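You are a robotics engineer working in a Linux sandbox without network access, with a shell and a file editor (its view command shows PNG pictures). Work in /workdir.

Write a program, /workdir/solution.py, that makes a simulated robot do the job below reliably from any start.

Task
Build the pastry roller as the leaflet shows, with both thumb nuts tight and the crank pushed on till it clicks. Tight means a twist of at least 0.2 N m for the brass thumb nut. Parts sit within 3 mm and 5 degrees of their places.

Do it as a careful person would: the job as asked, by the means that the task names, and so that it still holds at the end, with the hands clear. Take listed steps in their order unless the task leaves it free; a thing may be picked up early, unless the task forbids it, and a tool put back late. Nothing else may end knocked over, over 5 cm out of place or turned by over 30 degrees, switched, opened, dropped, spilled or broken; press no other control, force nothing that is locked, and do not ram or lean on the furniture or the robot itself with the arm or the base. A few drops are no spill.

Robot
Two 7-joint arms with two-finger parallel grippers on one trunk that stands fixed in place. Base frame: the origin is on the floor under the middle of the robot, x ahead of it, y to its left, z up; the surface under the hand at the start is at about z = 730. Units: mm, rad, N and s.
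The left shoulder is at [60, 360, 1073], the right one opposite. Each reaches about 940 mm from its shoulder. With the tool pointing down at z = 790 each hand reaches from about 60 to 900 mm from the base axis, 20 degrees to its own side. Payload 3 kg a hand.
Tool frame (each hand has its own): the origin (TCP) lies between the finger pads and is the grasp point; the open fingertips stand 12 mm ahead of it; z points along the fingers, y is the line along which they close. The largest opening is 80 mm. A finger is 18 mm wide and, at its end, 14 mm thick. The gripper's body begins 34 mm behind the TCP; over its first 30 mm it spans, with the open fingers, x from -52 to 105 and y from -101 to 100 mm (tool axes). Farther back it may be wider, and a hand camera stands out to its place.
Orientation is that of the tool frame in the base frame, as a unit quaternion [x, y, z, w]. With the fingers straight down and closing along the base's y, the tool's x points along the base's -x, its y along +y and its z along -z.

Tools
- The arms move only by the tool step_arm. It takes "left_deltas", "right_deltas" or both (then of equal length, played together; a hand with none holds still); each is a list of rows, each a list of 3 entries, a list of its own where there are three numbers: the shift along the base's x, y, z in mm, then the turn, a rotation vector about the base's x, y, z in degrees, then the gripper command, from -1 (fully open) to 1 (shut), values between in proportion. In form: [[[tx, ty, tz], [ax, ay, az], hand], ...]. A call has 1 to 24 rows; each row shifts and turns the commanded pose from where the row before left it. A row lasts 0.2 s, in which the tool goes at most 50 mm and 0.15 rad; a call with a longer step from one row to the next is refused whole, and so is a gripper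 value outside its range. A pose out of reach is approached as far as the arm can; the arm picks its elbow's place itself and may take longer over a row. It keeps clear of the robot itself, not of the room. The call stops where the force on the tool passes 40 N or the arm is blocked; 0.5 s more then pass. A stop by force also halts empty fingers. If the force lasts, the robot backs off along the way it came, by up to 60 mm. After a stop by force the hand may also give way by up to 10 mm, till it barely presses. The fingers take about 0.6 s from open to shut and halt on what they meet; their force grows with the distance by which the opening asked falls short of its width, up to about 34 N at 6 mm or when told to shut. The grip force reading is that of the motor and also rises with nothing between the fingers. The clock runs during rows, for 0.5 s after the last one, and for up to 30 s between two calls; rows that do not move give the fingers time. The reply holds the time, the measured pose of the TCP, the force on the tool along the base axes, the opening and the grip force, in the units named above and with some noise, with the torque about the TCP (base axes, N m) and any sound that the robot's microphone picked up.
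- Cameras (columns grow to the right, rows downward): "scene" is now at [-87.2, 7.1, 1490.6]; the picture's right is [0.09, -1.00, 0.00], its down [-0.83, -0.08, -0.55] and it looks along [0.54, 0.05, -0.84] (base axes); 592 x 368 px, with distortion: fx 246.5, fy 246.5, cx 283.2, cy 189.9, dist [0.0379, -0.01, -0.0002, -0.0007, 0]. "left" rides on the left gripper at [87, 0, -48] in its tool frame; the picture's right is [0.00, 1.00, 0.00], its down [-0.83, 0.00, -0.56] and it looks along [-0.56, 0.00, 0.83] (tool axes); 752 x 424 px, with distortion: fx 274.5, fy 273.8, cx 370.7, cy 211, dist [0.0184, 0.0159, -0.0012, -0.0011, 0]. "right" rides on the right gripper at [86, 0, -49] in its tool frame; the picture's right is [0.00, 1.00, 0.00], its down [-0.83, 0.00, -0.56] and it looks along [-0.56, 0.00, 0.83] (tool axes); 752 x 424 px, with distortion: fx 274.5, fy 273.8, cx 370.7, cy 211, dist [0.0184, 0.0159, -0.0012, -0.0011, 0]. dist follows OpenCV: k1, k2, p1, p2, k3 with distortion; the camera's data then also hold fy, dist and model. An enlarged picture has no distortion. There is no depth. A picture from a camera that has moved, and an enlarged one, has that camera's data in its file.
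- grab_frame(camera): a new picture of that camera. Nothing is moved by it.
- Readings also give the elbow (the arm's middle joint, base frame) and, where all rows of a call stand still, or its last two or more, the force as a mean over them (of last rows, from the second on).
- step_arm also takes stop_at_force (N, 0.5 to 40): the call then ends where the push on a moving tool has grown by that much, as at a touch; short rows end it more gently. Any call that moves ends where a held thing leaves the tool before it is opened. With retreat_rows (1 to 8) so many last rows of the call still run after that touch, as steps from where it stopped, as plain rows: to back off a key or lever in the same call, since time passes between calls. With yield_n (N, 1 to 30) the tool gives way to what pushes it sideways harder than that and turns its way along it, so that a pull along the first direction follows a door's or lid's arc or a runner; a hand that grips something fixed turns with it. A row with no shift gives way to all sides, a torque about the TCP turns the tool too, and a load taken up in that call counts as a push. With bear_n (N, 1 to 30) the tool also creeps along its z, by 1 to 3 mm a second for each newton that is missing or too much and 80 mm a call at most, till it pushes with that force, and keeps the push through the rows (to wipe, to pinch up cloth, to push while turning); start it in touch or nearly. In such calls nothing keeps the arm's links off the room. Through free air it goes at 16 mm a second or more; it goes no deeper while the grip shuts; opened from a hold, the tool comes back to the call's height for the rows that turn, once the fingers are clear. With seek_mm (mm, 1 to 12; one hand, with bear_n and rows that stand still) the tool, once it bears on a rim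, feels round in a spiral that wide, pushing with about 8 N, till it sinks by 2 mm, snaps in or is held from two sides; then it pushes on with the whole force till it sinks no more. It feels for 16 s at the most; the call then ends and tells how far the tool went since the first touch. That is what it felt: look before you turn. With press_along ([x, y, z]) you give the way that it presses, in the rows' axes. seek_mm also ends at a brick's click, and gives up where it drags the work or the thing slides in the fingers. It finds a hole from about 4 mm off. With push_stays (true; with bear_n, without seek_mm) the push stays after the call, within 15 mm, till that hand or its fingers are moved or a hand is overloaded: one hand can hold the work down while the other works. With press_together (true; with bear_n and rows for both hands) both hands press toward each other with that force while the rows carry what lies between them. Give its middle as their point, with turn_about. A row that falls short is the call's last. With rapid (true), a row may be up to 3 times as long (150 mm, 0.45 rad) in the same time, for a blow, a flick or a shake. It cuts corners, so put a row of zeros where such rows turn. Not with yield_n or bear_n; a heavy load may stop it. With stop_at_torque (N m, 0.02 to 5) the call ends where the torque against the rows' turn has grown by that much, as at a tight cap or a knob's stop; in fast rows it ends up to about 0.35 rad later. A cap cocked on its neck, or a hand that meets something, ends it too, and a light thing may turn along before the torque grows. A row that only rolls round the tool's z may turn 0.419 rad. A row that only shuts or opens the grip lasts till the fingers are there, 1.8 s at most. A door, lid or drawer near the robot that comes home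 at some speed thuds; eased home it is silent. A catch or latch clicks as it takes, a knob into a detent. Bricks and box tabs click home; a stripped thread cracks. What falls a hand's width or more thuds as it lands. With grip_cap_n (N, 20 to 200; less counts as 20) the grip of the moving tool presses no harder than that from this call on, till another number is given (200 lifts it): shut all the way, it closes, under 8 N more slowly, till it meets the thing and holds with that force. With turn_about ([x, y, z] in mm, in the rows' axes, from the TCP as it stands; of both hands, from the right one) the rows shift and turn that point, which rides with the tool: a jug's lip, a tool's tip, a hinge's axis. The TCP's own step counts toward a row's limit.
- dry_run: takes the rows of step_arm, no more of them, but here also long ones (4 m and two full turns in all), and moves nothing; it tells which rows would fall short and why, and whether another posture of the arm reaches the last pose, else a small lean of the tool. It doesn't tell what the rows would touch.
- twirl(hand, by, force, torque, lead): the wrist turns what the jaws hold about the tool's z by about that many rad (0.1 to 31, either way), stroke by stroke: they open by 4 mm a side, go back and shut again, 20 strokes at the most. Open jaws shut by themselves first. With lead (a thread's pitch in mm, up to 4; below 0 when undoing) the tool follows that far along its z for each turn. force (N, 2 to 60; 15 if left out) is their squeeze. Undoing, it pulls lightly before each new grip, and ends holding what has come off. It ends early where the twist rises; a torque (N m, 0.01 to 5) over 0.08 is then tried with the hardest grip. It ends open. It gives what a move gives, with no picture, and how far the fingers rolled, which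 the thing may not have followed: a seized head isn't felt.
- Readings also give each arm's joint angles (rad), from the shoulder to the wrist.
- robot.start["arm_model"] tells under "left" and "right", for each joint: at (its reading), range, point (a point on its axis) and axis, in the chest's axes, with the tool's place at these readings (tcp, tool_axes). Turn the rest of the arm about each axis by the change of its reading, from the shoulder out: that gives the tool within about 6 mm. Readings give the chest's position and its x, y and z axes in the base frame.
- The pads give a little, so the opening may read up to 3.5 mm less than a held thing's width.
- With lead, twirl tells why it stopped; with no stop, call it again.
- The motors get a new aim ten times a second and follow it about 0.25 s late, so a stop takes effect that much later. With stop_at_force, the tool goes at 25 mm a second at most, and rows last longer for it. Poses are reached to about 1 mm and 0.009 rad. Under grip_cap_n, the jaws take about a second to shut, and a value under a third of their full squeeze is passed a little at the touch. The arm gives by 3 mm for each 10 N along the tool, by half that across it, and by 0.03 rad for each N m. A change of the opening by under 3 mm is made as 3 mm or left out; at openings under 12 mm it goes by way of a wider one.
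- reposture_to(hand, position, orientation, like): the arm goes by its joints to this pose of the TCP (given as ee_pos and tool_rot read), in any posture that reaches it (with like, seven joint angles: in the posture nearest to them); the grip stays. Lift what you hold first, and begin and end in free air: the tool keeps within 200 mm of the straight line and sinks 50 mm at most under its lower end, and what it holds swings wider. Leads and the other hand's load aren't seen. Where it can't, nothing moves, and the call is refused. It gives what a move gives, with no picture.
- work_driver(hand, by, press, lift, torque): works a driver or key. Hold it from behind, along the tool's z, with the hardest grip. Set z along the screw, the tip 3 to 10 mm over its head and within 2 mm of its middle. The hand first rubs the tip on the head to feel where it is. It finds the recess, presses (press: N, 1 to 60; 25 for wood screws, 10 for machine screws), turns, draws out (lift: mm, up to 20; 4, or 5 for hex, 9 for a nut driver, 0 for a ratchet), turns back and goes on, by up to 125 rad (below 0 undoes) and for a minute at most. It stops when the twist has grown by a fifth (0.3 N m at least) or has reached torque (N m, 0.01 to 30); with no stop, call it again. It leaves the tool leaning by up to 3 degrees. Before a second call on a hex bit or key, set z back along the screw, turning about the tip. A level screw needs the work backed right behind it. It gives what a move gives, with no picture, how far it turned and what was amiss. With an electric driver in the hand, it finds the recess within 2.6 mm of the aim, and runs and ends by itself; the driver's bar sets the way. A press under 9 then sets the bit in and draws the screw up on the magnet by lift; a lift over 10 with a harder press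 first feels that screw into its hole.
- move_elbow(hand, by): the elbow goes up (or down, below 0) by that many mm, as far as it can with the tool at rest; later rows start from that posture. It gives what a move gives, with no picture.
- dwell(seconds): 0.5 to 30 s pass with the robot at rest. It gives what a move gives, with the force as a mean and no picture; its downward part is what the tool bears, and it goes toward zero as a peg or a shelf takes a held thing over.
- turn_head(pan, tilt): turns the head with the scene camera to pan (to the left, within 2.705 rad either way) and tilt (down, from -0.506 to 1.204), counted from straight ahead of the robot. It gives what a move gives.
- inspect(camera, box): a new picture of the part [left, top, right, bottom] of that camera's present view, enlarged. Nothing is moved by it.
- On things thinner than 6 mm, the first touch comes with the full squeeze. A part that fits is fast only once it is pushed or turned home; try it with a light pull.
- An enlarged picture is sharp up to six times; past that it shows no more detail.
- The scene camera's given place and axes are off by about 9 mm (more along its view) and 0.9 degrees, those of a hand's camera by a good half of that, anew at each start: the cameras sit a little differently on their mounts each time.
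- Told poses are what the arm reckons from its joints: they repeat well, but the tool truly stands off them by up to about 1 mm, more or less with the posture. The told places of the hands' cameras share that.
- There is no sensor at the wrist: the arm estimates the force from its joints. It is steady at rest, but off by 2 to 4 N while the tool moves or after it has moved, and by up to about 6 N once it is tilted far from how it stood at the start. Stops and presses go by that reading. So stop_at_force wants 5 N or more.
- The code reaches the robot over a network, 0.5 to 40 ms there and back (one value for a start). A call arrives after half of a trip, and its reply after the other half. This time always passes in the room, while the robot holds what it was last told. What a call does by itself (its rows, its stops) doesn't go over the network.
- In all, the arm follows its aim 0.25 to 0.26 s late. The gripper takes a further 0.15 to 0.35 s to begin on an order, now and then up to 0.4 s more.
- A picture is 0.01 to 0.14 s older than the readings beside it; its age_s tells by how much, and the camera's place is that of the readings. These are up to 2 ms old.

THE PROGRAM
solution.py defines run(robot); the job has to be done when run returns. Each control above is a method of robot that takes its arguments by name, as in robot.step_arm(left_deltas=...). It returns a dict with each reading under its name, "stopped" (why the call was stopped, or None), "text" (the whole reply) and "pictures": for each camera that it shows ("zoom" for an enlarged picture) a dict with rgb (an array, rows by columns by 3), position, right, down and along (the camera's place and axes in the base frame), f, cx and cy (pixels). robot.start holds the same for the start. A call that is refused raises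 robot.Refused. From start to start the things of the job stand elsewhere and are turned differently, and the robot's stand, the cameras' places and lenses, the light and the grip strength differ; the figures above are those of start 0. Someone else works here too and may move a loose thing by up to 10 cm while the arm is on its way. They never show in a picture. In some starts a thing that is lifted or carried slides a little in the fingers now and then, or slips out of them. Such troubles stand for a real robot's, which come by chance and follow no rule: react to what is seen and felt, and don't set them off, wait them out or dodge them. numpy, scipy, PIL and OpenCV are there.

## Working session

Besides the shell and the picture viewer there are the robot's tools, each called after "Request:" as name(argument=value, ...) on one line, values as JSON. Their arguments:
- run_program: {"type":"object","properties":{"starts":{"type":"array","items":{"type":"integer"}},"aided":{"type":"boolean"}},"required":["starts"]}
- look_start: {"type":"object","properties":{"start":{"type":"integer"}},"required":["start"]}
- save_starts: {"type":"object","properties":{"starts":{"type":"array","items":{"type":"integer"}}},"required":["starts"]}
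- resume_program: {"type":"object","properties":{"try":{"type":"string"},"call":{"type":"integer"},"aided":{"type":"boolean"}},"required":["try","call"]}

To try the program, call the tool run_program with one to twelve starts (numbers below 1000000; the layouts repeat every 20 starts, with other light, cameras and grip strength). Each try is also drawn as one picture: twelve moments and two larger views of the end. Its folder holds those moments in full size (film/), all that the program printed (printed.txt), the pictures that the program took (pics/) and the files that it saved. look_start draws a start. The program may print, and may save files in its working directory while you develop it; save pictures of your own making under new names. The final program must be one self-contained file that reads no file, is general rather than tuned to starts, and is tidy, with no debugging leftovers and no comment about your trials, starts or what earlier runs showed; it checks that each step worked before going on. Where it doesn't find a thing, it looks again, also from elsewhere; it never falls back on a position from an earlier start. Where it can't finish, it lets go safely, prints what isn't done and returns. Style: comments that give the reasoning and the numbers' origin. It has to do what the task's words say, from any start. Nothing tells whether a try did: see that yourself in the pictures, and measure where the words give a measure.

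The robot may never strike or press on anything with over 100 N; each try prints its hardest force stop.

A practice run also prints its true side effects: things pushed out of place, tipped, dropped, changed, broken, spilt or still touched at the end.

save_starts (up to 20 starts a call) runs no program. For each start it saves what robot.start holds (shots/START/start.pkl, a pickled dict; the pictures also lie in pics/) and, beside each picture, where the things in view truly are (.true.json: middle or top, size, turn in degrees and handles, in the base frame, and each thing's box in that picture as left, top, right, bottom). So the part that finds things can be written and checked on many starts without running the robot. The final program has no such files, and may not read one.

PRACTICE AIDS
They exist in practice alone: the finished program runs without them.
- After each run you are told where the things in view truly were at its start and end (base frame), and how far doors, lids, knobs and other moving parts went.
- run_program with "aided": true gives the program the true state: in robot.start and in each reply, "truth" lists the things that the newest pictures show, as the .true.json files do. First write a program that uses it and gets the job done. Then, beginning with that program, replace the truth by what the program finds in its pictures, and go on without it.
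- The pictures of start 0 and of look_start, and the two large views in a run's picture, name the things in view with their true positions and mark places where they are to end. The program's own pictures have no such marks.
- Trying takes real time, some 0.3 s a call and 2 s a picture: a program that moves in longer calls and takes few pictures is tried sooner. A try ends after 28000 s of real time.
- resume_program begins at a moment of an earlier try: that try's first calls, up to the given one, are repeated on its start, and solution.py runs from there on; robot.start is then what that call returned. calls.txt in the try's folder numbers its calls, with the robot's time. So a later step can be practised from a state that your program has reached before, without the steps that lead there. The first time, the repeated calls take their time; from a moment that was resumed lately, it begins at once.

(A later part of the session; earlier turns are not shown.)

```bash
cd /workdir; cat src/40_find.py src/45_world.py; cat dev/tr.py; cat dev/x_log.py
```

```text
# ---------------------------------------------------------------- finding things

FLAT = (50, 50, 0.7, 0.3, 0.3, 30)      # how far a pose may give, in mm and degrees, when it rests on a level
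FREE = (20, 20, 10, 20, 20, 30)         # and when it may lean or hang anywhere
SEEN, SURE = 0.28, 0.45                 # shares of its edges with which a thing counts as there, and as beyond doubt


def plan_view(views, masks, points):
    """For each point, the share of the views that see it in which their mask is set there."""
    hits, seen = np.zeros(len(points)), np.zeros(len(points))
    for view, mask in zip(views, masks):
        uv = view.project(points)
        sees = view.inside(uv)
        sees[sees] = ~view.hidden(points[sees])
        u, v = uv[sees].round().astype(int).T
        hits[sees] += mask[v, u]
        seen += sees
    return hits / np.maximum(seen, 1)


def grid(xs, ys, z):
    return np.stack(np.broadcast_arrays(xs[:, None], ys[None], z), -1)


def largest_patch(views, masks, z):
    """The smallest rectangle round the largest patch of a mask on a level: its pose, y along its length, and sides."""
    cells = grid(np.arange(150, 1000, 4.0), np.arange(-700, 700, 4.0), z)
    share = plan_view(views, masks, cells.reshape(-1, 3)).reshape(cells.shape[:2])
    patches = cv2.morphologyEx((share > 0.4).astype(np.uint8), cv2.MORPH_OPEN, np.ones((3, 3), np.uint8))
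    count, labels, stats, _ = cv2.connectedComponentsWithStats(patches)
    if count < 2:
        return np.eye(4), np.zeros(2)
    centre, sides, yaw = cv2.minAreaRect(cells[labels == 1 + stats[1:, 4].argmax(), :2].astype(np.float32))
    yaw = (yaw + 90 * (sides[0] > sides[1]) + 90) % 180 - 90
    return frame((*centre, z), turn(Z, yaw)), np.sort(sides)


def colours(view):
    """Masks for the things' colours; light and dark are told against the board."""
    r, g, b = cv2.split(view.blurred(1)[0] ** 2)
    green = g > 1.12 * np.maximum(r, b)
    # Glare turns the red paint pink, but leaves its green and blue alike, unlike those of brass and wood.
    red = (r > 1.25 * g) & (g - b < 0.35 * (r - g))
    gold = (b < 0.72 * g) & ~green & ~red
    plain, grey = ~(green | red | gold), r + g + b
    grey /= np.median(grey[green] if green.mean() > 0.05 else grey)
    # Seen from straight above, a brass face mirrors the lamp and is all but white.
    return dict(green=green, red=red, gold=gold, brass=gold | (plain & (grey > 1.35)),
                light=plain & (grey > 0.8), dark=plain & (grey < 0.8))


def could_be_part(view, world):
    """Pixels over the board, and those of the steel bench, itself light or dark, near edges of several directions."""
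    scale = view.scale(view.on_plane(view.centre, BOARD_TOP))
    field = view.edge_field(0.8 * scale)
    field = cv2.resize(np.dstack([field, np.linalg.norm(field, axis=2)]), None, fx=0.25, fy=0.25, interpolation=cv2.INTER_AREA)
    field = cv2.GaussianBlur(field, (0, 0), 2 * scale)
    busy = cv2.resize(field[..., 2] - np.hypot(field[..., 0], field[..., 1]), tuple(view.size)) > 0.07
    points = view.on_plane(grid(*map(np.arange, view.size), 0)[..., :2].swapaxes(0, 1), BOARD_TOP)
    return (world.inside_board(points) > 2) | (busy & (world.inside_bench(points) > 0))


def find_board(views):
    T, sides = largest_patch(views, [colours(view)["green"] for view in views], BOARD_TOP)
    if np.abs(sides - (340, 800)).max() > 70:
        raise Trouble("the board wasn't found")
    return fit(BOARD, T, views, (20, 12, 8, 5), FLAT)[0]


def find_leaflet(views, board):
    """It stands behind the board and faces the robot."""
    poses = [board @ frame((245, y, 0), turn(Z, yaw) @ LEAFLET_LEAN) for y in range(-240, 241, 80) for yaw in range(-18, 19, 3)]
    poses, scores = search(LEAFLET, poses, 65, 6, views)
    if scores.max() < 0.3:
        raise Trouble("the leaflet wasn't found")
    return fit(LEAFLET, poses[scores.argmax()], views, (12, 8, 5), (50, 50, 0.2, 0.3, 0.3, 30))[0]


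def find_base(views):
    """It is the largest red thing; its label faces the robot."""
    centre = largest_patch(views, [colours(view)["red"] for view in views], BOARD_TOP + BASE_TOP)[0][:2, 3]
    poses = [frame((*centre, BOARD_TOP), turn(Z, yaw)) for yaw in range(-90, 91, 6)]
    poses, scores = search(BASE.shape, poses, 60, 6, views)
    if scores.max() < 0.2:
        raise Trouble("the base wasn't found")
    return fit(BASE.shape, poses[scores.argmax()], views, (10, 6, 4), FLAT)[0]


def follow_base(views, world, load=()):
    """Fit the base anew, with what is built on it. If it isn't where it was, someone has moved it, by 100 mm at most."""
    whole = Assembly([(t.kind.shape, inverse(world.base.pose) @ t.pose) for t in world.things if t.built])
    others = [t.solid for t in world.loose()] + list(load)
    level = frame((*world.base.place[:2], BOARD_TOP), turn(Z, heading(world.base.pose[:3, 0])))
    pose, edges = fit(whole, level, views, (5, 3, 2, 1.5), FLAT, others)
    if edges < SEEN:
        poses, scores = search(whole, [level @ frame(R=turn(Z, yaw)) for yaw in range(-45, 46, 5)], 110, 5, views, load)
        pose, edges = fit(whole, poses[scores.argmax()], views, (10, 6, 4, 3, 2, 1.5), FLAT, others)
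    if edges < SEEN:
        raise Trouble("the base isn't seen where it was")
    world.move_base(pose)


def silhouette(view, solids, margin=0):
    """The pixels that the things cover."""
    mask = np.zeros(view.size[::-1], np.uint8)
    for shape, T in solids:
        for solid in shape.solids:
            points = carry(T, solid.skin(30 if isinstance(solid, Box) else 10))
            if carry(inverse(view.pose), points)[:, 2].min() > 10:
                hull = cv2.convexHull(view.project(points).round().astype(np.int32))
                cv2.fillConvexPoly(mask, hull, 1)
    return cv2.dilate(mask, np.ones((2 * margin + 1,) * 2, np.uint8)) > 0


def laid_flat(kind, T, world):
    """The nearest pose in which the thing rests on the level under it."""
    ways = [(T @ twin, rest) for twin in kind.twins for rest, _ in kind.rests]
    T, rest = max(ways, key=lambda way: way[0][2, :3] @ way[1][2, :3])
    up = T[:3, :3] @ rest[2, :3]
    R = Rotation.align_vectors([Z], [up])[0].as_matrix() @ T[:3, :3]
    return frame((*T[:2, 3], world.level(T[:3, 3]) + rest[2, 3]), R)


def settle(kind, T, views, world, reach, without=None):
    """Fit a loose thing. It rests flat, or else leans, unless the pictures clearly show that it doesn't."""
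    others = world.solids(without)
    free, edges = fit(kind.shape, T, views, (reach, reach, reach / 2, 1.5), FREE, others)
    flat, flat_edges = fit(kind.shape, laid_flat(kind, free, world), views, (3, 1.5, 1.5), FLAT, others)
    # Depth is what pictures tell worst, so a leaning thing is slid along the line of sight till it touches.
    skin = carry(free, kind.shape.skin)
    sight = np.mean([view.pose[:3, 3] for view in views], 0) - free[:3, 3]
    leaning = shifted(free, sight / sight[2] * (world.ground(skin, -2) - skin[:, 2]).max())
    leaning, leaning_edges = fit(kind.shape, leaning, views, (2, 1.5), (20, 20, 0.5, 5, 5, 30), others)
    propped = np.ptp(world.ground(skin)) > 0 or any(s.distance(carry(inverse(P), skin)).min() < 3 for s, P in others)
    pose, edges = max((flat, flat_edges), (leaning, leaning_edges - (0.04 if propped else 0.2)), (free, edges - 0.2), key=lambda f: f[1])
    if kind in (WOOD, STEEL):       # a roller's turn about its axis means nothing
        pose = pose @ frame(R=turn(Y, math.degrees(math.atan2(pose[2, 0], pose[2, 2]))))
    # Nothing lies in the board, whatever the pictures say.
    skin = carry(pose, kind.shape.skin)
    return shifted(pose, max((world.ground(skin, -2) - skin[:, 2]).max(), 0) * Z), edges


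def locate(kind, seed, radius, views, world, without=None):
    """The pose near a point that fits the pictures best, of all the ways in which the thing can lie."""
    tolerance, others, found = max(2, kind.shape.radius / 20), world.solids(without), []
    rests = [(shifted(rest, world.level(seed) * Z), period) for rest, period in kind.rests]
    levels = world.level(circle(seed, 2, min(kind.shape.radius, 35), 10)[:, :3])
    if np.ptp(levels) > 0:
        # A 58 mm block that has tipped over the board's 8 mm edge leans by some 14 degrees, over the base's 16 mm by 22.
        tipped = frame((levels.min() + 4 + np.ptp(levels) / 2) * Z, turn(X, 6 + np.ptp(levels)))
        rests += [(tipped @ rest, 360) for rest, _ in kind.rests[:2]]
    for rest, period in rests:
        about = frame(-carry(rest, kind.patch) * [1, 1, 0]) @ rest
        poses = [frame((*seed[:2], 0), turn(Z, yaw)) @ about for yaw in np.arange(0, period, 7.5)]
        poses, scores = search(kind.shape, poses, radius, tolerance, views, others)
        # Most parts look much the same after a half turn, so that is tried as well.
        found += [(scores[k], poses[k]) for k in [scores.argmax()] + [(scores.argmax() + 24) % 48] * (period == 360)]
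    found.sort(key=lambda f: -f[0])
    fits = [settle(kind, T, views, world, 2.5 * tolerance, without) for score, T in found[:7] if score > 0.5 * found[0][0]]
    # The pose that accounts for most edges wins, such as that with the notch where it is seen.
    merit = lambda fitted: explained(kind.shape, *fitted, views, others)
    pose, edges = max(fits, key=merit, default=(np.eye(4), 0))
    if 0.2 < edges < kind.clear:
        # A shadow or a highlight that runs beside an edge may have caught the fit.
        fits += [settle(kind, shifted(pose, 4 * way), views, world, 3, without) for way in (X, -X, Y, -Y)]
    return max(fits, key=merit, default=(pose, edges))


def best_views(views, point):
    """Up to three views that have the point well inside them; all of one hand, as the arms disagree by some 2 mm."""
    seeing = [v for v in views if v.inside(v.project(point), 12) and not v.hidden(point[None])[0]]
    seeing.sort(key=lambda v: np.abs(2 * v.project(point) / v.size - 1).max())
    return [v for v in seeing if v.mount is seeing[0].mount][:3]


def find_parts(views, world, wanted):
    """Add the wanted number of each kind to the world, as far as the pictures show them."""
    cells = carry(world.board, grid(np.arange(-204, 300, 4.0), np.arange(-548, 549, 4.0), 0.0))
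    cells[..., 2] = world.level(cells) + 14     # about the middle of a part
    masks, room = [colours(view) for view in views], [could_be_part(view, world) for view in views]
    doubtful = []
    for kind in PARTS:
        fixed = [(LEAFLET, world.leaflet), (BASE.shape if kind is PLATE else RODS_AND_LABEL, world.base.pose)]
        known = [silhouette(view, world.solids(world.base) + view.blockers + fixed, 5) for view in views]
        share = plan_view(views, [m[kind.colour] & r & ~k for m, r, k in zip(masks, room, known)], cells.reshape(-1, 3))
        share = cv2.GaussianBlur(share.reshape(cells.shape[:2]), (0, 0), min(kind.shape.radius, 60) / 12)
        found = []
        while wanted[kind] and len(found) < 8 and sum(f[1] > SURE for f in found) < wanted[kind] and share.max() > 0.1:
            seed = cells[np.unravel_index(share.argmax(), share.shape)]
            share[np.linalg.norm(cells - seed, axis=2) < min(kind.shape.radius, 40)] = 0
            near = best_views(views, seed)
            if near:
                T, edges = locate(kind, seed, min(0.6 * kind.shape.radius + 4, 30), near, world)
                inside = [(silhouette(v, [(kind.shape, T)]), masks[views.index(v)][kind.colour]) for v in near]
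                tint = sum((a & b).sum() for a, b in inside) / (sum(a.sum() for a, _ in inside) + 1)
                if tint > 0.3 and world.inside_bench(T[:3, 3]) > 0 and all(np.linalg.norm((T - f[0])[:3, 3]) > 12 for f in found):
                    found.append((T, edges))
                    if edges > SURE:
                        share[kind.shape.distance(carry(inverse(T), cells)) < 12] = 0
                else:
                    found.append((np.eye(4), 0))
        for T, edges in sorted(found, key=lambda f: -f[1]):
            if edges > SURE and len(world.loose(kind)) < wanted[kind]:
                world.things.append(Thing(kind, T))
            elif edges > SEEN:
                doubtful.append((edges, Thing(kind, T)))
    # A poor fit may be another part of the same colour, so these come last.
    for _, thing in sorted(doubtful, key=lambda d: -d[0]):
        if len(world.loose(thing.kind)) < wanted[thing.kind] and not world.overlaps(thing):
            world.things.append(thing)

# ---------------------------------------------------------------- what is known of the bench


class Trouble(Exception):
    """A step didn't work out; it may be tried again."""


class Slip(Trouble):
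    """A thing has left the fingers."""


class Thing:
    def __init__(self, kind, pose, built=False):
        self.kind, self.pose, self.built = kind, pose, built
        self.examined = False       # whether its pose comes from a close look

    @property
    def place(self):
        return self.pose[:3, 3]

    @property
    def skin(self):
        return carry(self.pose, self.kind.shape.skin)

    @property
    def solid(self):
        return self.kind.shape, self.pose


class World:
    """The board, the leaflet, the base and every part that lies about or is built in; not those in a hand."""

    def __init__(self):
        self.board = self.leaflet = self.base = None
        self.things = []
        self.taken_spots = []       # where something unseen was in the way of a thing being laid down
        self.doubts = []            # where a close look showed a thing only poorly
        self.clicked = False        # whether the crank's catch has been heard

    def loose(self, kind=None):
        return [t for t in self.things if not t.built and kind in (None, t.kind)]

    def solids(self, without=None):
        return [t.solid for t in self.things if t is not without]

    def overlaps(self, thing, without=None):
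        """Whether a thing would be deeper in another than a picture's error explains."""
        return any(min(shape.distance(carry(inverse(T), thing.skin)).min(),
                       thing.kind.shape.distance(carry(inverse(thing.pose) @ T, shape.skin)).min()) < -3.5
                   for shape, T in self.solids(without))

    def move_base(self, pose):
        """What is built in goes with it."""
        change = pose @ inverse(self.base.pose)
        for thing in self.things:
            if thing.built:
                thing.pose = change @ thing.pose

    def inside_board(self, points):
        """How far points are inside the board's edge, seen from above."""
        p = np.abs(carry(inverse(self.board), points))
        return np.minimum(170 - p[..., 0], 400 - p[..., 1])

    def inside_bench(self, points):
        """The same for the bench, 1150 mm wide with the board in its middle and 35 mm from its front."""
        p = carry(inverse(self.board), points)
        return np.minimum(p[..., 0] + 205, 575 - np.abs(p[..., 1]))

    def ground(self, points, margin=0.0):
        return np.where(self.inside_board(points) > -margin, BOARD_TOP, TABLE)

    def level(self, points):
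        """The height of what things at these points rest on."""
        on_base = np.all(np.abs(carry(inverse(self.base.pose), points)[..., :2]) < (58, 94), -1)
        return np.where(on_base, BOARD_TOP + BASE_TOP, self.ground(points))

    def off_leaflet(self, points):
        """At most the distance to the leaflet and to the space behind it, where its stand is."""
        p = carry(inverse(self.leaflet), points)
        return np.maximum(np.maximum(-p[..., 0], points[..., 2] - carry(self.leaflet, 297 * Z)[2]), np.abs(p[..., 1]) - 210)

    def off_walls(self, points):
        """The bench stands in a corner, with one wall at its right and one behind it."""
        p = carry(inverse(self.board), points)
        return np.minimum(p[..., 1] + 575, 475 - p[..., 0])

    def off_room(self, points):
        """Distance to the fixed things; the leaflet and the walls, less well known, count 8 mm nearer."""
        standing = np.minimum(self.off_leaflet(points), self.off_walls(points)) - 8
        return np.minimum(points[..., 2] - self.ground(points, 4), standing)

    def gap(self, tools, opening, without=None, load=None):
        """For each tool pose, the least distance up to 25 mm between the hand or its load and anything but the one thing."""
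        solids, probes = hand_solids(opening), carry(tools, hand_probes(opening, load))
        gaps = np.minimum(self.off_room(probes).min(1), 25.0)
        low, high, back = probes.min(1) - 25, probes.max(1) + 25, inverse(tools)
        for shape, T in self.solids(without):
            skin = carry(T, shape.skin)
            for k in np.flatnonzero((gaps > 0) & (low < skin.max(0)).all(1) & (high > skin.min(0)).all(1)):
                near = carry(back[k], skin[((skin > low[k]) & (skin < high[k])).all(1)])
                if len(near):
                    gaps[k] = min(gaps[k], *(s.distance(near).min() for s in solids))
                    if load:
                        gaps[k] = min(gaps[k], load[0].distance(carry(inverse(load[1]), near)).min())
        return gaps
import sys,pickle,glob,time,json
sys.path.insert(0,'/workdir/dev')
from build import core
exec(core('99'))
np.set_printoptions(precision=2,suppress=True,linewidth=200)
KINDS={k.name:k for k in PARTS+[BASE]}
class Try:
    def __init__(s,name):
        s.dir=glob.glob(f'/workdir/runs/{name}*')[0]; s.D=pickle.load(open(s.dir+'/dev.pkl','rb')); s.V=s.D['views']
        s.off=0
        fs=sorted(glob.glob(s.dir+'/pics/*_zoom.png'),key=lambda f:int(f.split('/')[-1].split('_')[0])); s.files=dict(zip(sorted(s.V),fs[-len(s.V):]))
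    def view(s,n,mount=None):
        f=s.files[n]; j=json.load(open(f[:-3]+'json')); d=s.V[n]
        j['rgb']=cv2.imread(f)[...,::-1]; j.setdefault('f',j.get('fx'))
        v=View(j,d['mount'].copy() if mount is None else mount,[(Shape(hand_solids(d['width'])[:9],step=50.0),d['tool'])]); v.n=n; v.tool=d['tool']; v.drawn=[(KINDS[k],T) for k,T in d['drawn']]; v.hand=d['hand']
        return v
    def world(s,n):
        c=s.D['ck'][max(k for k in s.D['ck'] if k<=n)]; w=World(); w.board,w.leaflet=c['board'],c['leaflet']; K=PARTS+[BASE]
        w.things=[Thing(K[k],P,b) for k,P,b,e in c['things']]; w.base=w.things[0]; return w
def draw(view,items,up=1,col=(0,0,255)):
    im=cv2.resize(view.rgb.astype(np.uint8),None,fx=up,fy=up,interpolation=cv2.INTER_CUBIC)
    for s,T in items:
        _,uv,_=view.edges_of(s,T,[i for i in items if i[1] is not T])
        for u,v in (uv+.5)*up-.5: cv2.circle(im,(int(u*16),int(v*16)),14,col,-1,cv2.LINE_AA,4)
    return im
def save(ims,cols,out='/tmp/a.png',width=None):
    if width: ims=[cv2.resize(i,(width,round(i.shape[0]*width/i.shape[1])),interpolation=cv2.INTER_AREA) for i in ims]
    h=max(i.shape[0] for i in ims); ims=[np.pad(i,((0,h-i.shape[0]),(0,0),(0,0))) for i in ims]
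    ims=list(ims)+[np.zeros_like(ims[0])]*(-len(ims)%cols)
    cv2.imwrite(out,np.vstack([np.hstack(ims[i:i+cols]) for i in range(0,len(ims),cols)])[...,::-1])
if __name__=='__main__':
    t=Try(sys.argv[1]); ims=[]
    for n in sys.argv[2:]:
        v=t.view(int(n.rstrip('r'))); im=draw(v,[] if n.endswith('r') else [(k.shape,T) for k,T in v.drawn]); cv2.putText(im,n,(5,20),0,0.7,(255,255,0),2); ims.append(im)
    save(ims,2 if len(ims)<=6 else 3,width=752 if len(ims)<=6 else 500)


# ---- development only
import pickle, time, os, sys, traceback
np.set_printoptions(precision=1, suppress=True, linewidth=220)
LOGF = None; CALLS = [0]; JOB = [None]; T0 = time.time(); DEV = dict(ckpt=None, until=None)
def log(*a):
    j = JOB[0]; print(f"{CALLS[0]:4d} {j.left.readings['clock'] if j else 0:5.0f}s {time.time()-T0:5.0f}r", *a, file=LOGF, flush=True)
def f1(v): return np.round(np.asarray(v, float), 1)
_call = Hand.call
def call(self, control, **a):
    F = self.read('ft_force'); held = self.held; at = self.pose
    try: r = _call(self, control, **a)
    except Slip: CALLS[0] += 1; log('   * SLIP', control, self.name, held.kind.name, 'from', f1(at[:3, 3]), 'at', f1(self.read('ee_pos')), 'w', self.read('width')); raise
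    except Trouble: log('   * REFUSED', self.name, np.round(self.read('joint angles'), 2).tolist(), np.round(a.get('like', 0), 2).tolist()); raise
    CALLS[0] += 1
    if JOB[0].left.stays and JOB[0].right.stays and control == 'step_arm': log('   press', self.name, f1(self.read('ee_pos')), f1(JOB[0].left.read('ft_force')), f1(JOB[0].right.read('ft_force')), JOB[0].right.read('width'))
    if r.get('heard') == 'snap': log('   * before snap', f1(F))
    if r.get('stopped') or r.get('heard'): log('   *', control, self.name, (r.get('stopped') or '')[:110], r.get('heard') or '', f1(self.read('ee_pos')), f1(self.read('ft_force')), r.get('fingers rolled', ''))
    elif control == 'twirl': log('   twirl', r.get('fingers rolled'), f1(self.read('ee_pos')), f1(self.read('ft_force')))
    return r
Hand.call = call
_pic = Hand.picture; VIEWS = {}
def picture(self, points=None):
    v = _pic(self, points); v.n = CALLS[0]
    VIEWS[v.n] = dict(hand=self.name, tool=self.pose, width=float(self.read('width')), mount=self.mount.copy(), truth=self.readings.get('truth'), drawn=[])
    return v
Hand.picture = picture
def remember(views, shape, T):
    name = next((k.name for k in PARTS + [BASE] if k.shape is shape), None)
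    for v in views:
        if name and hasattr(v, 'n'): VIEWS[v.n]['drawn'].append((name, T.copy()))
def wrap(owner, name, after=None, before=None):
    f = getattr(owner, name) if owner else globals()[name]
    def g(*a, **k):
        b = before(*a, **k) if before else None
        try: r = f(*a, **k)
        except Trouble as e:
            if not getattr(e, 'seen', 0): e.seen = 1; log('!! TROUBLE in', name, e)
            raise
        if after: after(r, b, *a, **k)
        return r
    if owner: setattr(owner, name, g)
    else: globals()[name] = g
LAST = {}
def _fit(r, b, shape, T, views, *a, **k): LAST['e'] = r[1]; LAST['best'] = max(LAST.get('best', 0), r[1]); LAST['n'] = LAST.get('n', 0) + 1; LAST['v'] = views
wrap(None, 'fit', _fit)
def reset(): LAST.update(best=0, n=0)
def d6(a, b): g = gap_between(a, b); return f"{f1(g[:3])} {f1(np.degrees(g[3:]))}"
wrap(None, 'calibrate', lambda r, b, *a: log('calibrate', f1(r[0][:3, 3]), f"yaw {heading(r[0][:3,0]):.1f} tilt {angle(r[0][:3,2],Z):.2f} edges {r[1]:.2f}"))
def _loc(r, b, kind, seed, radius, views, *a):
    if radius == 12: remember(views, kind.shape, r[0]); log('  locate', kind.name, f1(r[0][:3, 3]), f"tilt {angle(r[0][:3,2],Z):.0f} edges {r[1]:.2f}", [v.n for v in views])
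wrap(None, 'locate', _loc)
wrap(None, 'follow_base', lambda r, b, views, w, *a: (remember(views, BASE.shape, w.base.pose), log('  base', d6(b, w.base.pose), f"edges {LAST['e']:.2f}")), lambda views, w, *a: w.base.pose.copy())
wrap(Hand, 'look_at_load', lambda r, b, h, *a: (remember([r], h.held.kind.shape, h.pose @ h.grip), log('  load', d6(b, h.grip), f"edges {LAST['best']:.2f} fits {LAST['n']} w {h.read('width')}")), lambda h, *a: (reset(), h.grip.copy())[1])
wrap(Step, 'sought', lambda r, b, s, views, w: (remember(views, s.kind.shape, r[0]), log('  sought', s.name, f1(s.miss(r[0], w)), f"edges {r[1]:.2f}", [v.n for v in views], f"hangs {angle(r[0][:3,0],-Z):.1f}" if s.kind is CRANK else '')))
wrap(None, 'plan', lambda r, b, *a: log('plan', r.thing.kind.name, f1(r.thing.place), r.hand.name, f"w {r.grasp.width} lean {lean_of(r.thing.pose @ r.grasp.pose):.0f} cost {r.cost:.1f} ->", r.step.name if r.step else 'ASIDE'))
wrap(Job, 'survey', lambda r, b, j: log('survey', '; '.join(f"{t.kind.name[:6]} {t.place.round().astype(int)}" + (f" tilt {angle(t.pose[:3,2],Z):.0f}" if t.pose[2,2] < .99 else '') for t in j.world.loose())))
wrap(None, 'plan_aside', lambda r, b, *a: log('  aside to', f1(r[0][:3, 3]), 'up', f1(r[0][2, :3])))
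def _tk(r, b, j, way): log('  taken', f"w {way.hand.read('width')} look edges {LAST['e']:.2f}", '' if np.allclose(way.tool, way.grasp.pose) else 'ROUGH ' + d6(way.grasp.pose, way.tool))
wrap(Job, 'take', _tk)
wrap(Job, 'slide_in', lambda r, b, j, h, s, p: log('  slide_in', r, 'miss', f1(s.miss(h.pose @ h.grip, j.world)), 'F', f1(h.read('ft_force'))))
wrap(Job, 'lay_down', lambda r, b, j, h: log('  laid', f1(j.world.things[-1].place)))
for _n in ('examine', 'seat', 'confirm', 'tighten', 'click_on', 'press', 'turn_home', 'hang', 'push_round', 'get_bearings'): wrap(Job, _n)
def snapshot(j):
    w = j.world; K = PARTS + [BASE]
    return dict(board=w.board, leaflet=w.leaflet, things=[(K.index(t.kind), t.pose, t.built, t.examined) for t in w.things], surveys=j.surveys,
                steps=[[(s.done, w.things.index(s.thing) if s.thing in w.things else None) for s in g] for g in j.groups],
                hands=[dict(mount=h.mount.copy(), aim=h.aim, opening=h.opening, camera=h.camera, failed=list(h.shunned), q=h.read('joint angles')) for h in j.hands], calls=CALLS[0])
def restore(j, c):
    w = j.world; K = PARTS + [BASE]; w.board, w.leaflet = c['board'], c['leaflet']; w.things = []
    for k, P, b, e in c['things']: t = Thing(K[k], P, b); t.examined = e; w.things.append(t)
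    w.base = w.things[0]; j.surveys = c['surveys']; CALLS[0] = c['calls']
    for g, cg in zip(j.groups, c['steps']):
        for s, (d, i) in zip(g, cg): s.done, s.thing = d, None if i is None else w.things[i]
    for h, ch in zip(j.hands, c['hands']): h.mount[:] = ch['mount']; h.aim, h.opening, h.camera, h.shunned = ch['aim'], ch['opening'], ch['camera'], ch['failed']
CK = {}
class Halt(Exception): pass
wrap(None, 'gets_shut_in', lambda r, b, h, t: r and log('SHUT IN', t.kind.name, f1(t.place)))
def _adv(j, kind):
    CK[CALLS[0]] = snapshot(j); log('== ckpt', kind.name)
    if DEV['until'] and kind.name == DEV['until']: raise Halt()
wrap(Job, 'advance', None, _adv)
_advance = Job.advance
def advance(j, steps):
    try: _advance(j, steps)
    except (Trouble, Halt): raise
    except Exception: log('CRASH', traceback.format_exc()); raise Trouble('crash')
Job.advance = advance
_run = run
def run(robot):
    global LOGF
    LOGF = open('log.txt', 'w'); init = Job.__init__; start = robot.start
    if DEV['ckpt']:
        D = pickle.load(open(DEV['ckpt'][0], 'rb')); c = D['ck'][DEV['ckpt'][1]]
        class R:
            Refused = robot.Refused; start = {**D['start'], **{k: v for k, v in robot.start.items() if k != 'pictures'}}
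            def __getattr__(s, n): return getattr(robot, n)
        start = D['start']; real = R()
        def init2(self, r):
            init(self, r); restore(self, c); JOB[0] = self
        Job.__init__ = init2; Job.get_bearings = lambda *a: None; Job.rise = lambda *a: None
    else:
        real = robot
        def init2(self, r): init(self, r); JOB[0] = self
        Job.__init__ = init2
    try: _run(real)
    except Halt: print('halted')
    except Exception: log(traceback.format_exc()); raise
    finally:
        log('end'); pickle.dump(dict(ck=CK, views=VIEWS, start=dict(start)), open('dev.pkl', 'wb'))
```

```bash
cd /workdir; cat src/60_hand.py
```

```text
# ---------------------------------------------------------------- moving and looking

TOUCH = 7.0     # N; the force reading is off by up to 4 N in a move
CAUGHT = 9.0    # N; a chamfer that guides a part in adds some 5 N, and the base slides from 20 N on


class Hand:
    """One arm with its gripper and camera."""

    SLACK = 0.08        # rad kept from the joints' ends, where the robot would swing its elbow out
    LEAN = 62           # degrees from straight down beyond which the gripper's body would lie on the bench
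    ROOM = 2.0          # mm kept from things when grasping: the errors of a picture and of a pose

    def __init__(self, robot, name, readings, world):
        self.robot, self.name, self.readings, self.world = robot, name, readings, world
        self.arm = Arm(readings["arm_model"][name], frame(readings["chest position"], np.transpose(readings["chest axes"])))
        self.side = 1 if name == "left" else -1
        self.home = self.arm.solve(frame((390, 400 * self.side + 20, 1200), downward(0))[None])[0][0]
        self.aim, self.opening, self.other = self.pose, 80.0, None
        self.stays = False                      # if not, it goes home whenever the other hand travels
        self.held, self.grip = None, None       # the thing in the fingers, and its pose in the tool's frame
        self.shunned = []                       # postures in which, or on the way to which, something went wrong
        self.mount = np.eye(4)
        self.lens = View(readings["pictures"][name], self.mount)
        self.camera = inverse(self.pose) @ self.lens.told

    @property
    def pose(self):
        return frame(self.read("ee_pos"), Rotation.from_quat(self.read("tool_rot")).as_matrix())

    @property
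    def load(self):
        return (self.held.kind.shape, self.grip) if self.held else None

    @property
    def grasp(self):
        return Grasp(inverse(self.grip), float(self.read("width")) + 1, 0)

    def read(self, what):
        return np.array(self.readings[f"{self.name}_{what}"])

    def call(self, control, **arguments):
        try:
            reply = getattr(self.robot, control)(**arguments)
        except self.robot.Refused as why:
            raise Trouble(f"{control} was refused: {why}")
        self.readings.update(reply)
        self.world.clicked |= "snap" in (reply.get("heard") or "")
        if self.held and ("left the tool" in (reply.get("stopped") or "") or self.read("width") < 3):
            name, self.held, self.aim = self.held.kind.name, None, self.pose
            raise Slip(f"the {name} has slipped out")
        return reply

    # ---- short straight moves

    def rows(self, target, step):
        shift, turning = np.split(gap_between(self.aim, target), 2)
        n = max(1, math.ceil(np.linalg.norm(shift) / step), math.ceil(np.linalg.norm(turning) / 0.1))
        return [[(shift / n).tolist(), np.degrees(turning / n).tolist(), 1 - self.opening / 40]] * n

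    def move(self, target, step=25.0, feel=None):
        """Go straight to a pose. With feel, stop at a touch of that many N and tell whether there was one."""
        rows, options = self.rows(target, step), {"stop_at_force": feel} if feel else {}
        for first in range(0, len(rows), 24):
            reply = self.call("step_arm", **{f"{self.name}_deltas": rows[first:first + 24]}, **options)
            if reply["stopped"]:
                self.aim = self.pose
                if feel and "as much as was asked" in reply["stopped"]:
                    return True
                raise Trouble(reply["stopped"])
        self.aim = target
        # The arm gives by up to 0.4 mm for each N.
        if np.linalg.norm(self.pose[:3, 3] - target[:3, 3]) > 10 + 0.4 * np.linalg.norm(self.read("ft_force")):
            self.aim = self.pose
            raise Trouble(f"the {self.name} hand didn't get where it was sent")
        return False

    def correct(self, wanted):
        """Bring the measured pose to the wanted one, whatever the arm sags under its load."""
        self.move(nudged(self.aim, gap_between(self.pose, wanted)), 10)

    def seek(self, way):
        """Bear on a rim along a way, feel round for the hole and push on into it."""
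        self.call("step_arm", **{f"{self.name}_deltas": self.rows(self.aim, 1) * 4}, bear_n=8, seek_mm=4, press_along=way.tolist())
        self.aim = self.pose

    def set_opening(self, width):
        """0 shuts with the full squeeze."""
        self.opening = min(width, 80.0)
        self.move(self.aim)

    # ---- longer ways, joint by joint

    def arm_gap(self, q):
        """For each posture, the room left between the links and the furniture, the roller and the robot itself."""
        balls, radii = self.arm.balls(q), Arm.RADII
        others = self.other.arm.balls((self.other.read("joint angles") if self.other.stays else self.other.home)[None])
        apart = lambda a, b: np.linalg.norm(a[:, :, None] - b[:, None], axis=3)
        # The robot wants room between its arms; the balls round the two flat hands have that to spare.
        spare = np.full((len(radii) - 3, len(radii)), 35)
        spare[-1, -1] = 0
        gaps = [(apart(balls[:, 3:], others) - radii[3:, None] - radii - spare).min((1, 2)),
                (apart(balls[:, 7:], balls[:, :3]) - radii[7:, None] - radii[:3]).min((1, 2)) + 15]
        if self.world.leaflet is not None:
            gaps.append((self.world.off_room(balls[:, 3:-1]) - radii[3:-1]).min(1))
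        if self.world.base:
            gaps.append((FRAME.shape.distance(carry(inverse(self.world.base.pose), balls[:, 3:-1])) - radii[3:-1]).min(1))
        return np.min(gaps, 0)

    def postures(self, tools):
        """A posture for each tool pose and its cost: infinite without one, higher near the joints' ends."""
        q, slack = self.arm.solve(tools)
        return q, self.posture_cost(q, slack)

    def posture_cost(self, q, slack):
        cost = 0.15 / np.maximum(slack, 0.01) + 0.5 * (q[:, [2, 4]] ** 2).sum(1) + 0.5 * np.maximum(q[:, 1], 0) ** 2
        for shunned in self.shunned:
            cost += 4 * np.exp(-((q - shunned) ** 2).sum(1) / 0.4 ** 2)
        room = self.arm_gap(q)
        return np.where((slack > self.SLACK) & (room > 0), cost + np.clip(1 - room / 30, 0, 1), np.inf)

    def straight(self, stages, opening, without=None):
        """Rate straight moves, given as stacks of poses from first to last: the first postures, and the costs."""
        lean = lean_of(stages[0])
        gaps, q, cost = np.where(lean < self.LEAN, 25.0, 0), np.zeros((len(lean), 7)), np.full(len(lean), np.inf)
        for tools in stages[::-1]:
            ok = gaps > self.ROOM
            if ok.any():
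                gaps[ok] = np.minimum(gaps[ok], self.world.gap(tools[ok], opening, without))
        ok = gaps > self.ROOM
        if ok.any():
            q[ok], first = self.postures(stages[0][ok])
            last = self.posture_cost(*self.arm.follow(q[ok], stages[-1][ok]))
            cost[ok] = np.maximum(first, last) + 4 / gaps[ok] + (lean[ok] / 25) ** 2
        return q, cost

    def gap(self, tools):
        return self.world.gap(tools, float(self.read("width")), load=self.load)

    def free_between(self, a, b, stair=False):
        """Whether the hand keeps 12 mm from everything; near the way's ends, nearly as much as it has there.

        On a stair, which is short and straight, it need only come no nearer than it was at first.
        """
        q = span(a, b, 0.03)
        if self.arm_gap(q).min() < min(self.arm_gap(q[:1])[0], 0) - 3:
            return False
        gaps = self.gap(self.arm.forward(q)[0])
        along = np.linalg.norm(q - a, axis=1)
        needed = min(gaps[0], 5) if stair else np.minimum(gaps[0] + 40 * along, gaps[-1] + 40 * along[::-1])
        return bool(np.all(gaps > np.minimum(12, needed - 1)))

    def stairs(self, q):
        """Postures over this one, ever higher and at last drawn toward the home pose."""
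        tool = self.arm.forward(q[None])[0][0]
        outward = unit((tool[:3, 3] - self.arm.shoulder) * [1, 1, 0])
        inward = (self.arm.shoulder + 450 * outward - tool[:3, 3]) * [1, 1, 0]
        steps = [q]
        for rise, drawn in ((30, 0), (60, 0), (100, 0), (140, 0.05), (180, 0.1), (230, 0.3), (290, 0.6)):
            if tool[2, 3] + rise < 1150:
                for share in (drawn, drawn + 0.3):
                    higher, slack = self.arm.follow(steps[-1][None], shifted(tool, [rise * Z + share * inward]))
                    if slack[0] > 0.03 and self.free_between(steps[-1], higher[0], True):
                        steps.append(higher[0])
                        break
        return steps

    def way_to(self, goal):
        """A free way: up some stairs, across, perhaps by way of the home pose, and down again.

        It crosses as low as it can, but over the rods' height, in case a thing has been moved meanwhile.
        """
        start = self.read("joint angles")
        tools = self.arm.forward(np.array([start, goal]))[0]
        near = np.linalg.norm((tools[0] - tools[1])[:2, 3]) < 30 and np.abs(start - goal).max() < 0.4
        if (near or self.is_high(start) and self.is_high(goal)) and self.free_between(start, goal):
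            return [goal]
        up, down = self.stairs(start), self.stairs(goal)
        low = [[0 if self.is_high(q) else 30 - 4 * k for k, q in enumerate(stairs)] for stairs in (up, down)]
        pairs = sorted(itertools.product(range(len(up)), range(len(down))), key=lambda p: low[0][p[0]] + low[1][p[1]] + sum(p))
        for middle, (i, j) in itertools.product(([], [self.home]), pairs):
            across = [up[i], *middle, down[j]]
            if all(self.free_between(a, b) for a, b in zip(across, across[1:])):
                return self.straightened(up[:i + 1]) + across[1:] + self.straightened(down[j::-1])
        raise Trouble(f"the {self.name} arm has no free way")

    def is_high(self, q):
        lowest = carry(self.arm.forward(q[None])[0][0], hand_probes(self.opening, self.load))[:, 2].min()
        return lowest > BOARD_TOP + LONG_ROD + 5

    def straightened(self, way):
        kept, i = [], 0
        while i < len(way) - 1:
            i = next(j for j in range(len(way) - 1, i, -1) if j == i + 1 or self.free_between(way[i], way[j]))
            kept.append(way[i])
        return kept

    def travel(self, goal):
        """Go to a posture, in stages short enough for the robot to take them as they were checked."""
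        if not self.other.stays:
            self.other.park()
        try:
            # Till the furniture is found, the hands stay over the leaflet's top.
            for q in self.way_to(goal) if self.world.leaflet is not None else [goal]:
                for stage in span(self.read("joint angles"), q, 2.0)[1:]:
                    self.reposture(stage)
        except Trouble as why:
            if not isinstance(why, Slip):
                self.shunned.append(goal)
            raise

    def reposture(self, q):
        tool = self.arm.forward(q[None])[0][0]
        reply = self.call("reposture_to", hand=self.name, position=tool[:3, 3].tolist(), like=q.tolist(),
                          orientation=Rotation.from_matrix(tool[:3, :3]).as_quat().tolist())
        self.aim = self.pose if reply["stopped"] else tool
        if reply["stopped"]:
            raise Trouble(reply["stopped"])

    def park(self):
        if np.abs(self.read("joint angles") - self.home).max() > 0.3:
            stays, self.other.stays = self.other.stays, True
            try:
                self.travel(self.home)
            finally:
                self.other.stays = stays

    def get_clear(self):
        """Go home; where there is no way, rise a little, feeling for what may be in the way, and try again."""
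        for _ in range(4):
            with contextlib.suppress(Trouble):
                return self.park()
            with contextlib.suppress(Trouble):
                self.move(shifted(self.aim, 30 * Z), 5, CAUGHT)

    # ---- pictures

    def picture(self, points=None):
        """An undistorted picture, enlarged as far as the points allow, up to four times."""
        lens, tool = self.lens, self.pose
        lens.told = tool @ self.camera
        low, high = np.zeros(2), lens.size.astype(float)
        if points is not None:
            uv = np.clip(lens.project(points), 0, lens.size)
            half = lens.size * np.clip(((np.ptp(uv, axis=0) + 16) / lens.size).max(), 0.25, 1) / 2
            middle = np.clip((uv.min(0) + uv.max(0)) / 2, half, lens.size - half)
            low, high = middle - half, middle + half
        box = [*np.maximum(low, 0).tolist(), *np.minimum(high, lens.size).tolist()]
        reply = self.call("inspect", camera=self.name, box=box)
        fingers = Shape(hand_solids(float(self.read("width")))[:9], step=50.0)
        return View(reply["pictures"]["zoom"], self.mount, [(fingers, tool)])

    def look_at_load(self, more=()):
        """Find how the thing sits in the fingers; the picture also takes in the further points."""
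        kind, shape, tool, others = self.held.kind, self.held.kind.shape, self.pose, self.world.solids()
        view = self.picture(np.vstack([carry(tool @ self.grip, shape.skin), *more]))
        # The pads centre it and square it up; between them it can slide and tip.
        slides, tip, least = itertools.product(range(-14, 15, 7), (-6, 0, 6), range(-36, 37, 12)), 12, 0.9 * kind.clear
        if kind is CRANK:
            # Seen end-on before the dark pads, it shows few edges, and a tip looks like a slide. But held in
            # its middle, between hub and handle, it can only slide along the fingers.
            slides, tip, least = [(0, -6, 0), (0, 6, 0)], 1, 0.25

        def fitted(x, z, degrees):
            slid = tool @ frame((x, 0, z), turn(Y, degrees)) @ self.grip
            return fit(shape, slid, [view], (4, 3, 2, 1.5), (6, 0.5, 6, 1.5, tip, 1.5), others, tool[:3, :3])

        pose, edges = fitted(0, 0, 0)
        if edges < kind.clear + 0.08:
            fits = [(pose, edges + 0.05)] + [fitted(*slide) for slide in slides]
            pose, edges = max(fits, key=lambda f: explained(shape, *f, [view], others))
        if edges < least:
            raise Trouble(f"the {kind.name} isn't seen clearly in the fingers")
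        self.grip = inverse(tool) @ pose
        return view

    def vantages(self, point, distances, leans):
        """Free postures from which the camera looks at a point: postures, tool poses and costs.

        With a lean of 34 degrees the camera looks straight down.
        """
        tools = []
        for distance, yaw, lean in itertools.product(distances, range(0, 360, 20), leans):
            R = downward(yaw, lean)
            tools.append(frame(point - R @ carry(self.camera, distance * Z), R))
        tools = np.array(tools)
        q, cost = self.postures(tools)
        keep = np.isfinite(cost)
        keep[keep] = self.gap(tools[keep]) > 15
        return q[keep], tools[keep], cost[keep]

    def views_of(self, points, count, distances=(190,), leans=(10, -5), apart=1.5, without=None):
        """Pictures of the points from that many sides; apart is how unlike they need be, with 1.5 for 65 degrees."""
        centre, some = points.mean(0), points[::1 + len(points) // 40]
        q, tools, cost = self.vantages(centre, distances, leans)
        if len(q) < count:
            raise Trouble(f"the {self.name} camera can't get there")
        for k, eye in enumerate((tools @ self.camera)[:, :3, 3]):
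            cost[k] += 8 * hidden_by(self.world.solids(without), some, eye).mean()
        cost += 0.3 * np.abs(q - self.read("joint angles")).sum(1)
        keys = np.column_stack([tools[:, :3, :3].reshape(-1, 9), np.linalg.norm(tools[:, :3, 3] - centre, axis=1) / 100])
        chosen, views = [cost.argmin()], []
        while len(chosen) < count:
            unlike = np.linalg.norm(keys[:, None] - keys[chosen], axis=2).min(1)
            chosen.append(np.where(unlike > 0, np.minimum(unlike, apart) - 0.3 * cost, -np.inf).argmax())
        while chosen:
            self.travel(q[chosen.pop(np.abs(q[chosen] - self.read("joint angles")).sum(1).argmin())])
            views.append(self.picture(points))
        return views

    def view_down(self, point, distance, half_sides):
        """A picture from as nearly straight above as can be, its long side across the robot."""
        q, tools, cost = self.vantages(point, (distance,), (34, 20, 5, -10))
        if not len(q):
            return []
        cameras = tools @ self.camera
        cost += 20 * cameras[:, 2, 2] + 3 * np.abs(cameras[:, 0, 0]) + 0.3 * np.abs(q - self.read("joint angles")).sum(1)
        self.travel(q[cost.argmin()])
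        return [self.picture(point + np.array([(a, b, 0) for a in (-1, 1) for b in (-1, 1)]) * (*half_sides, 0))]
```

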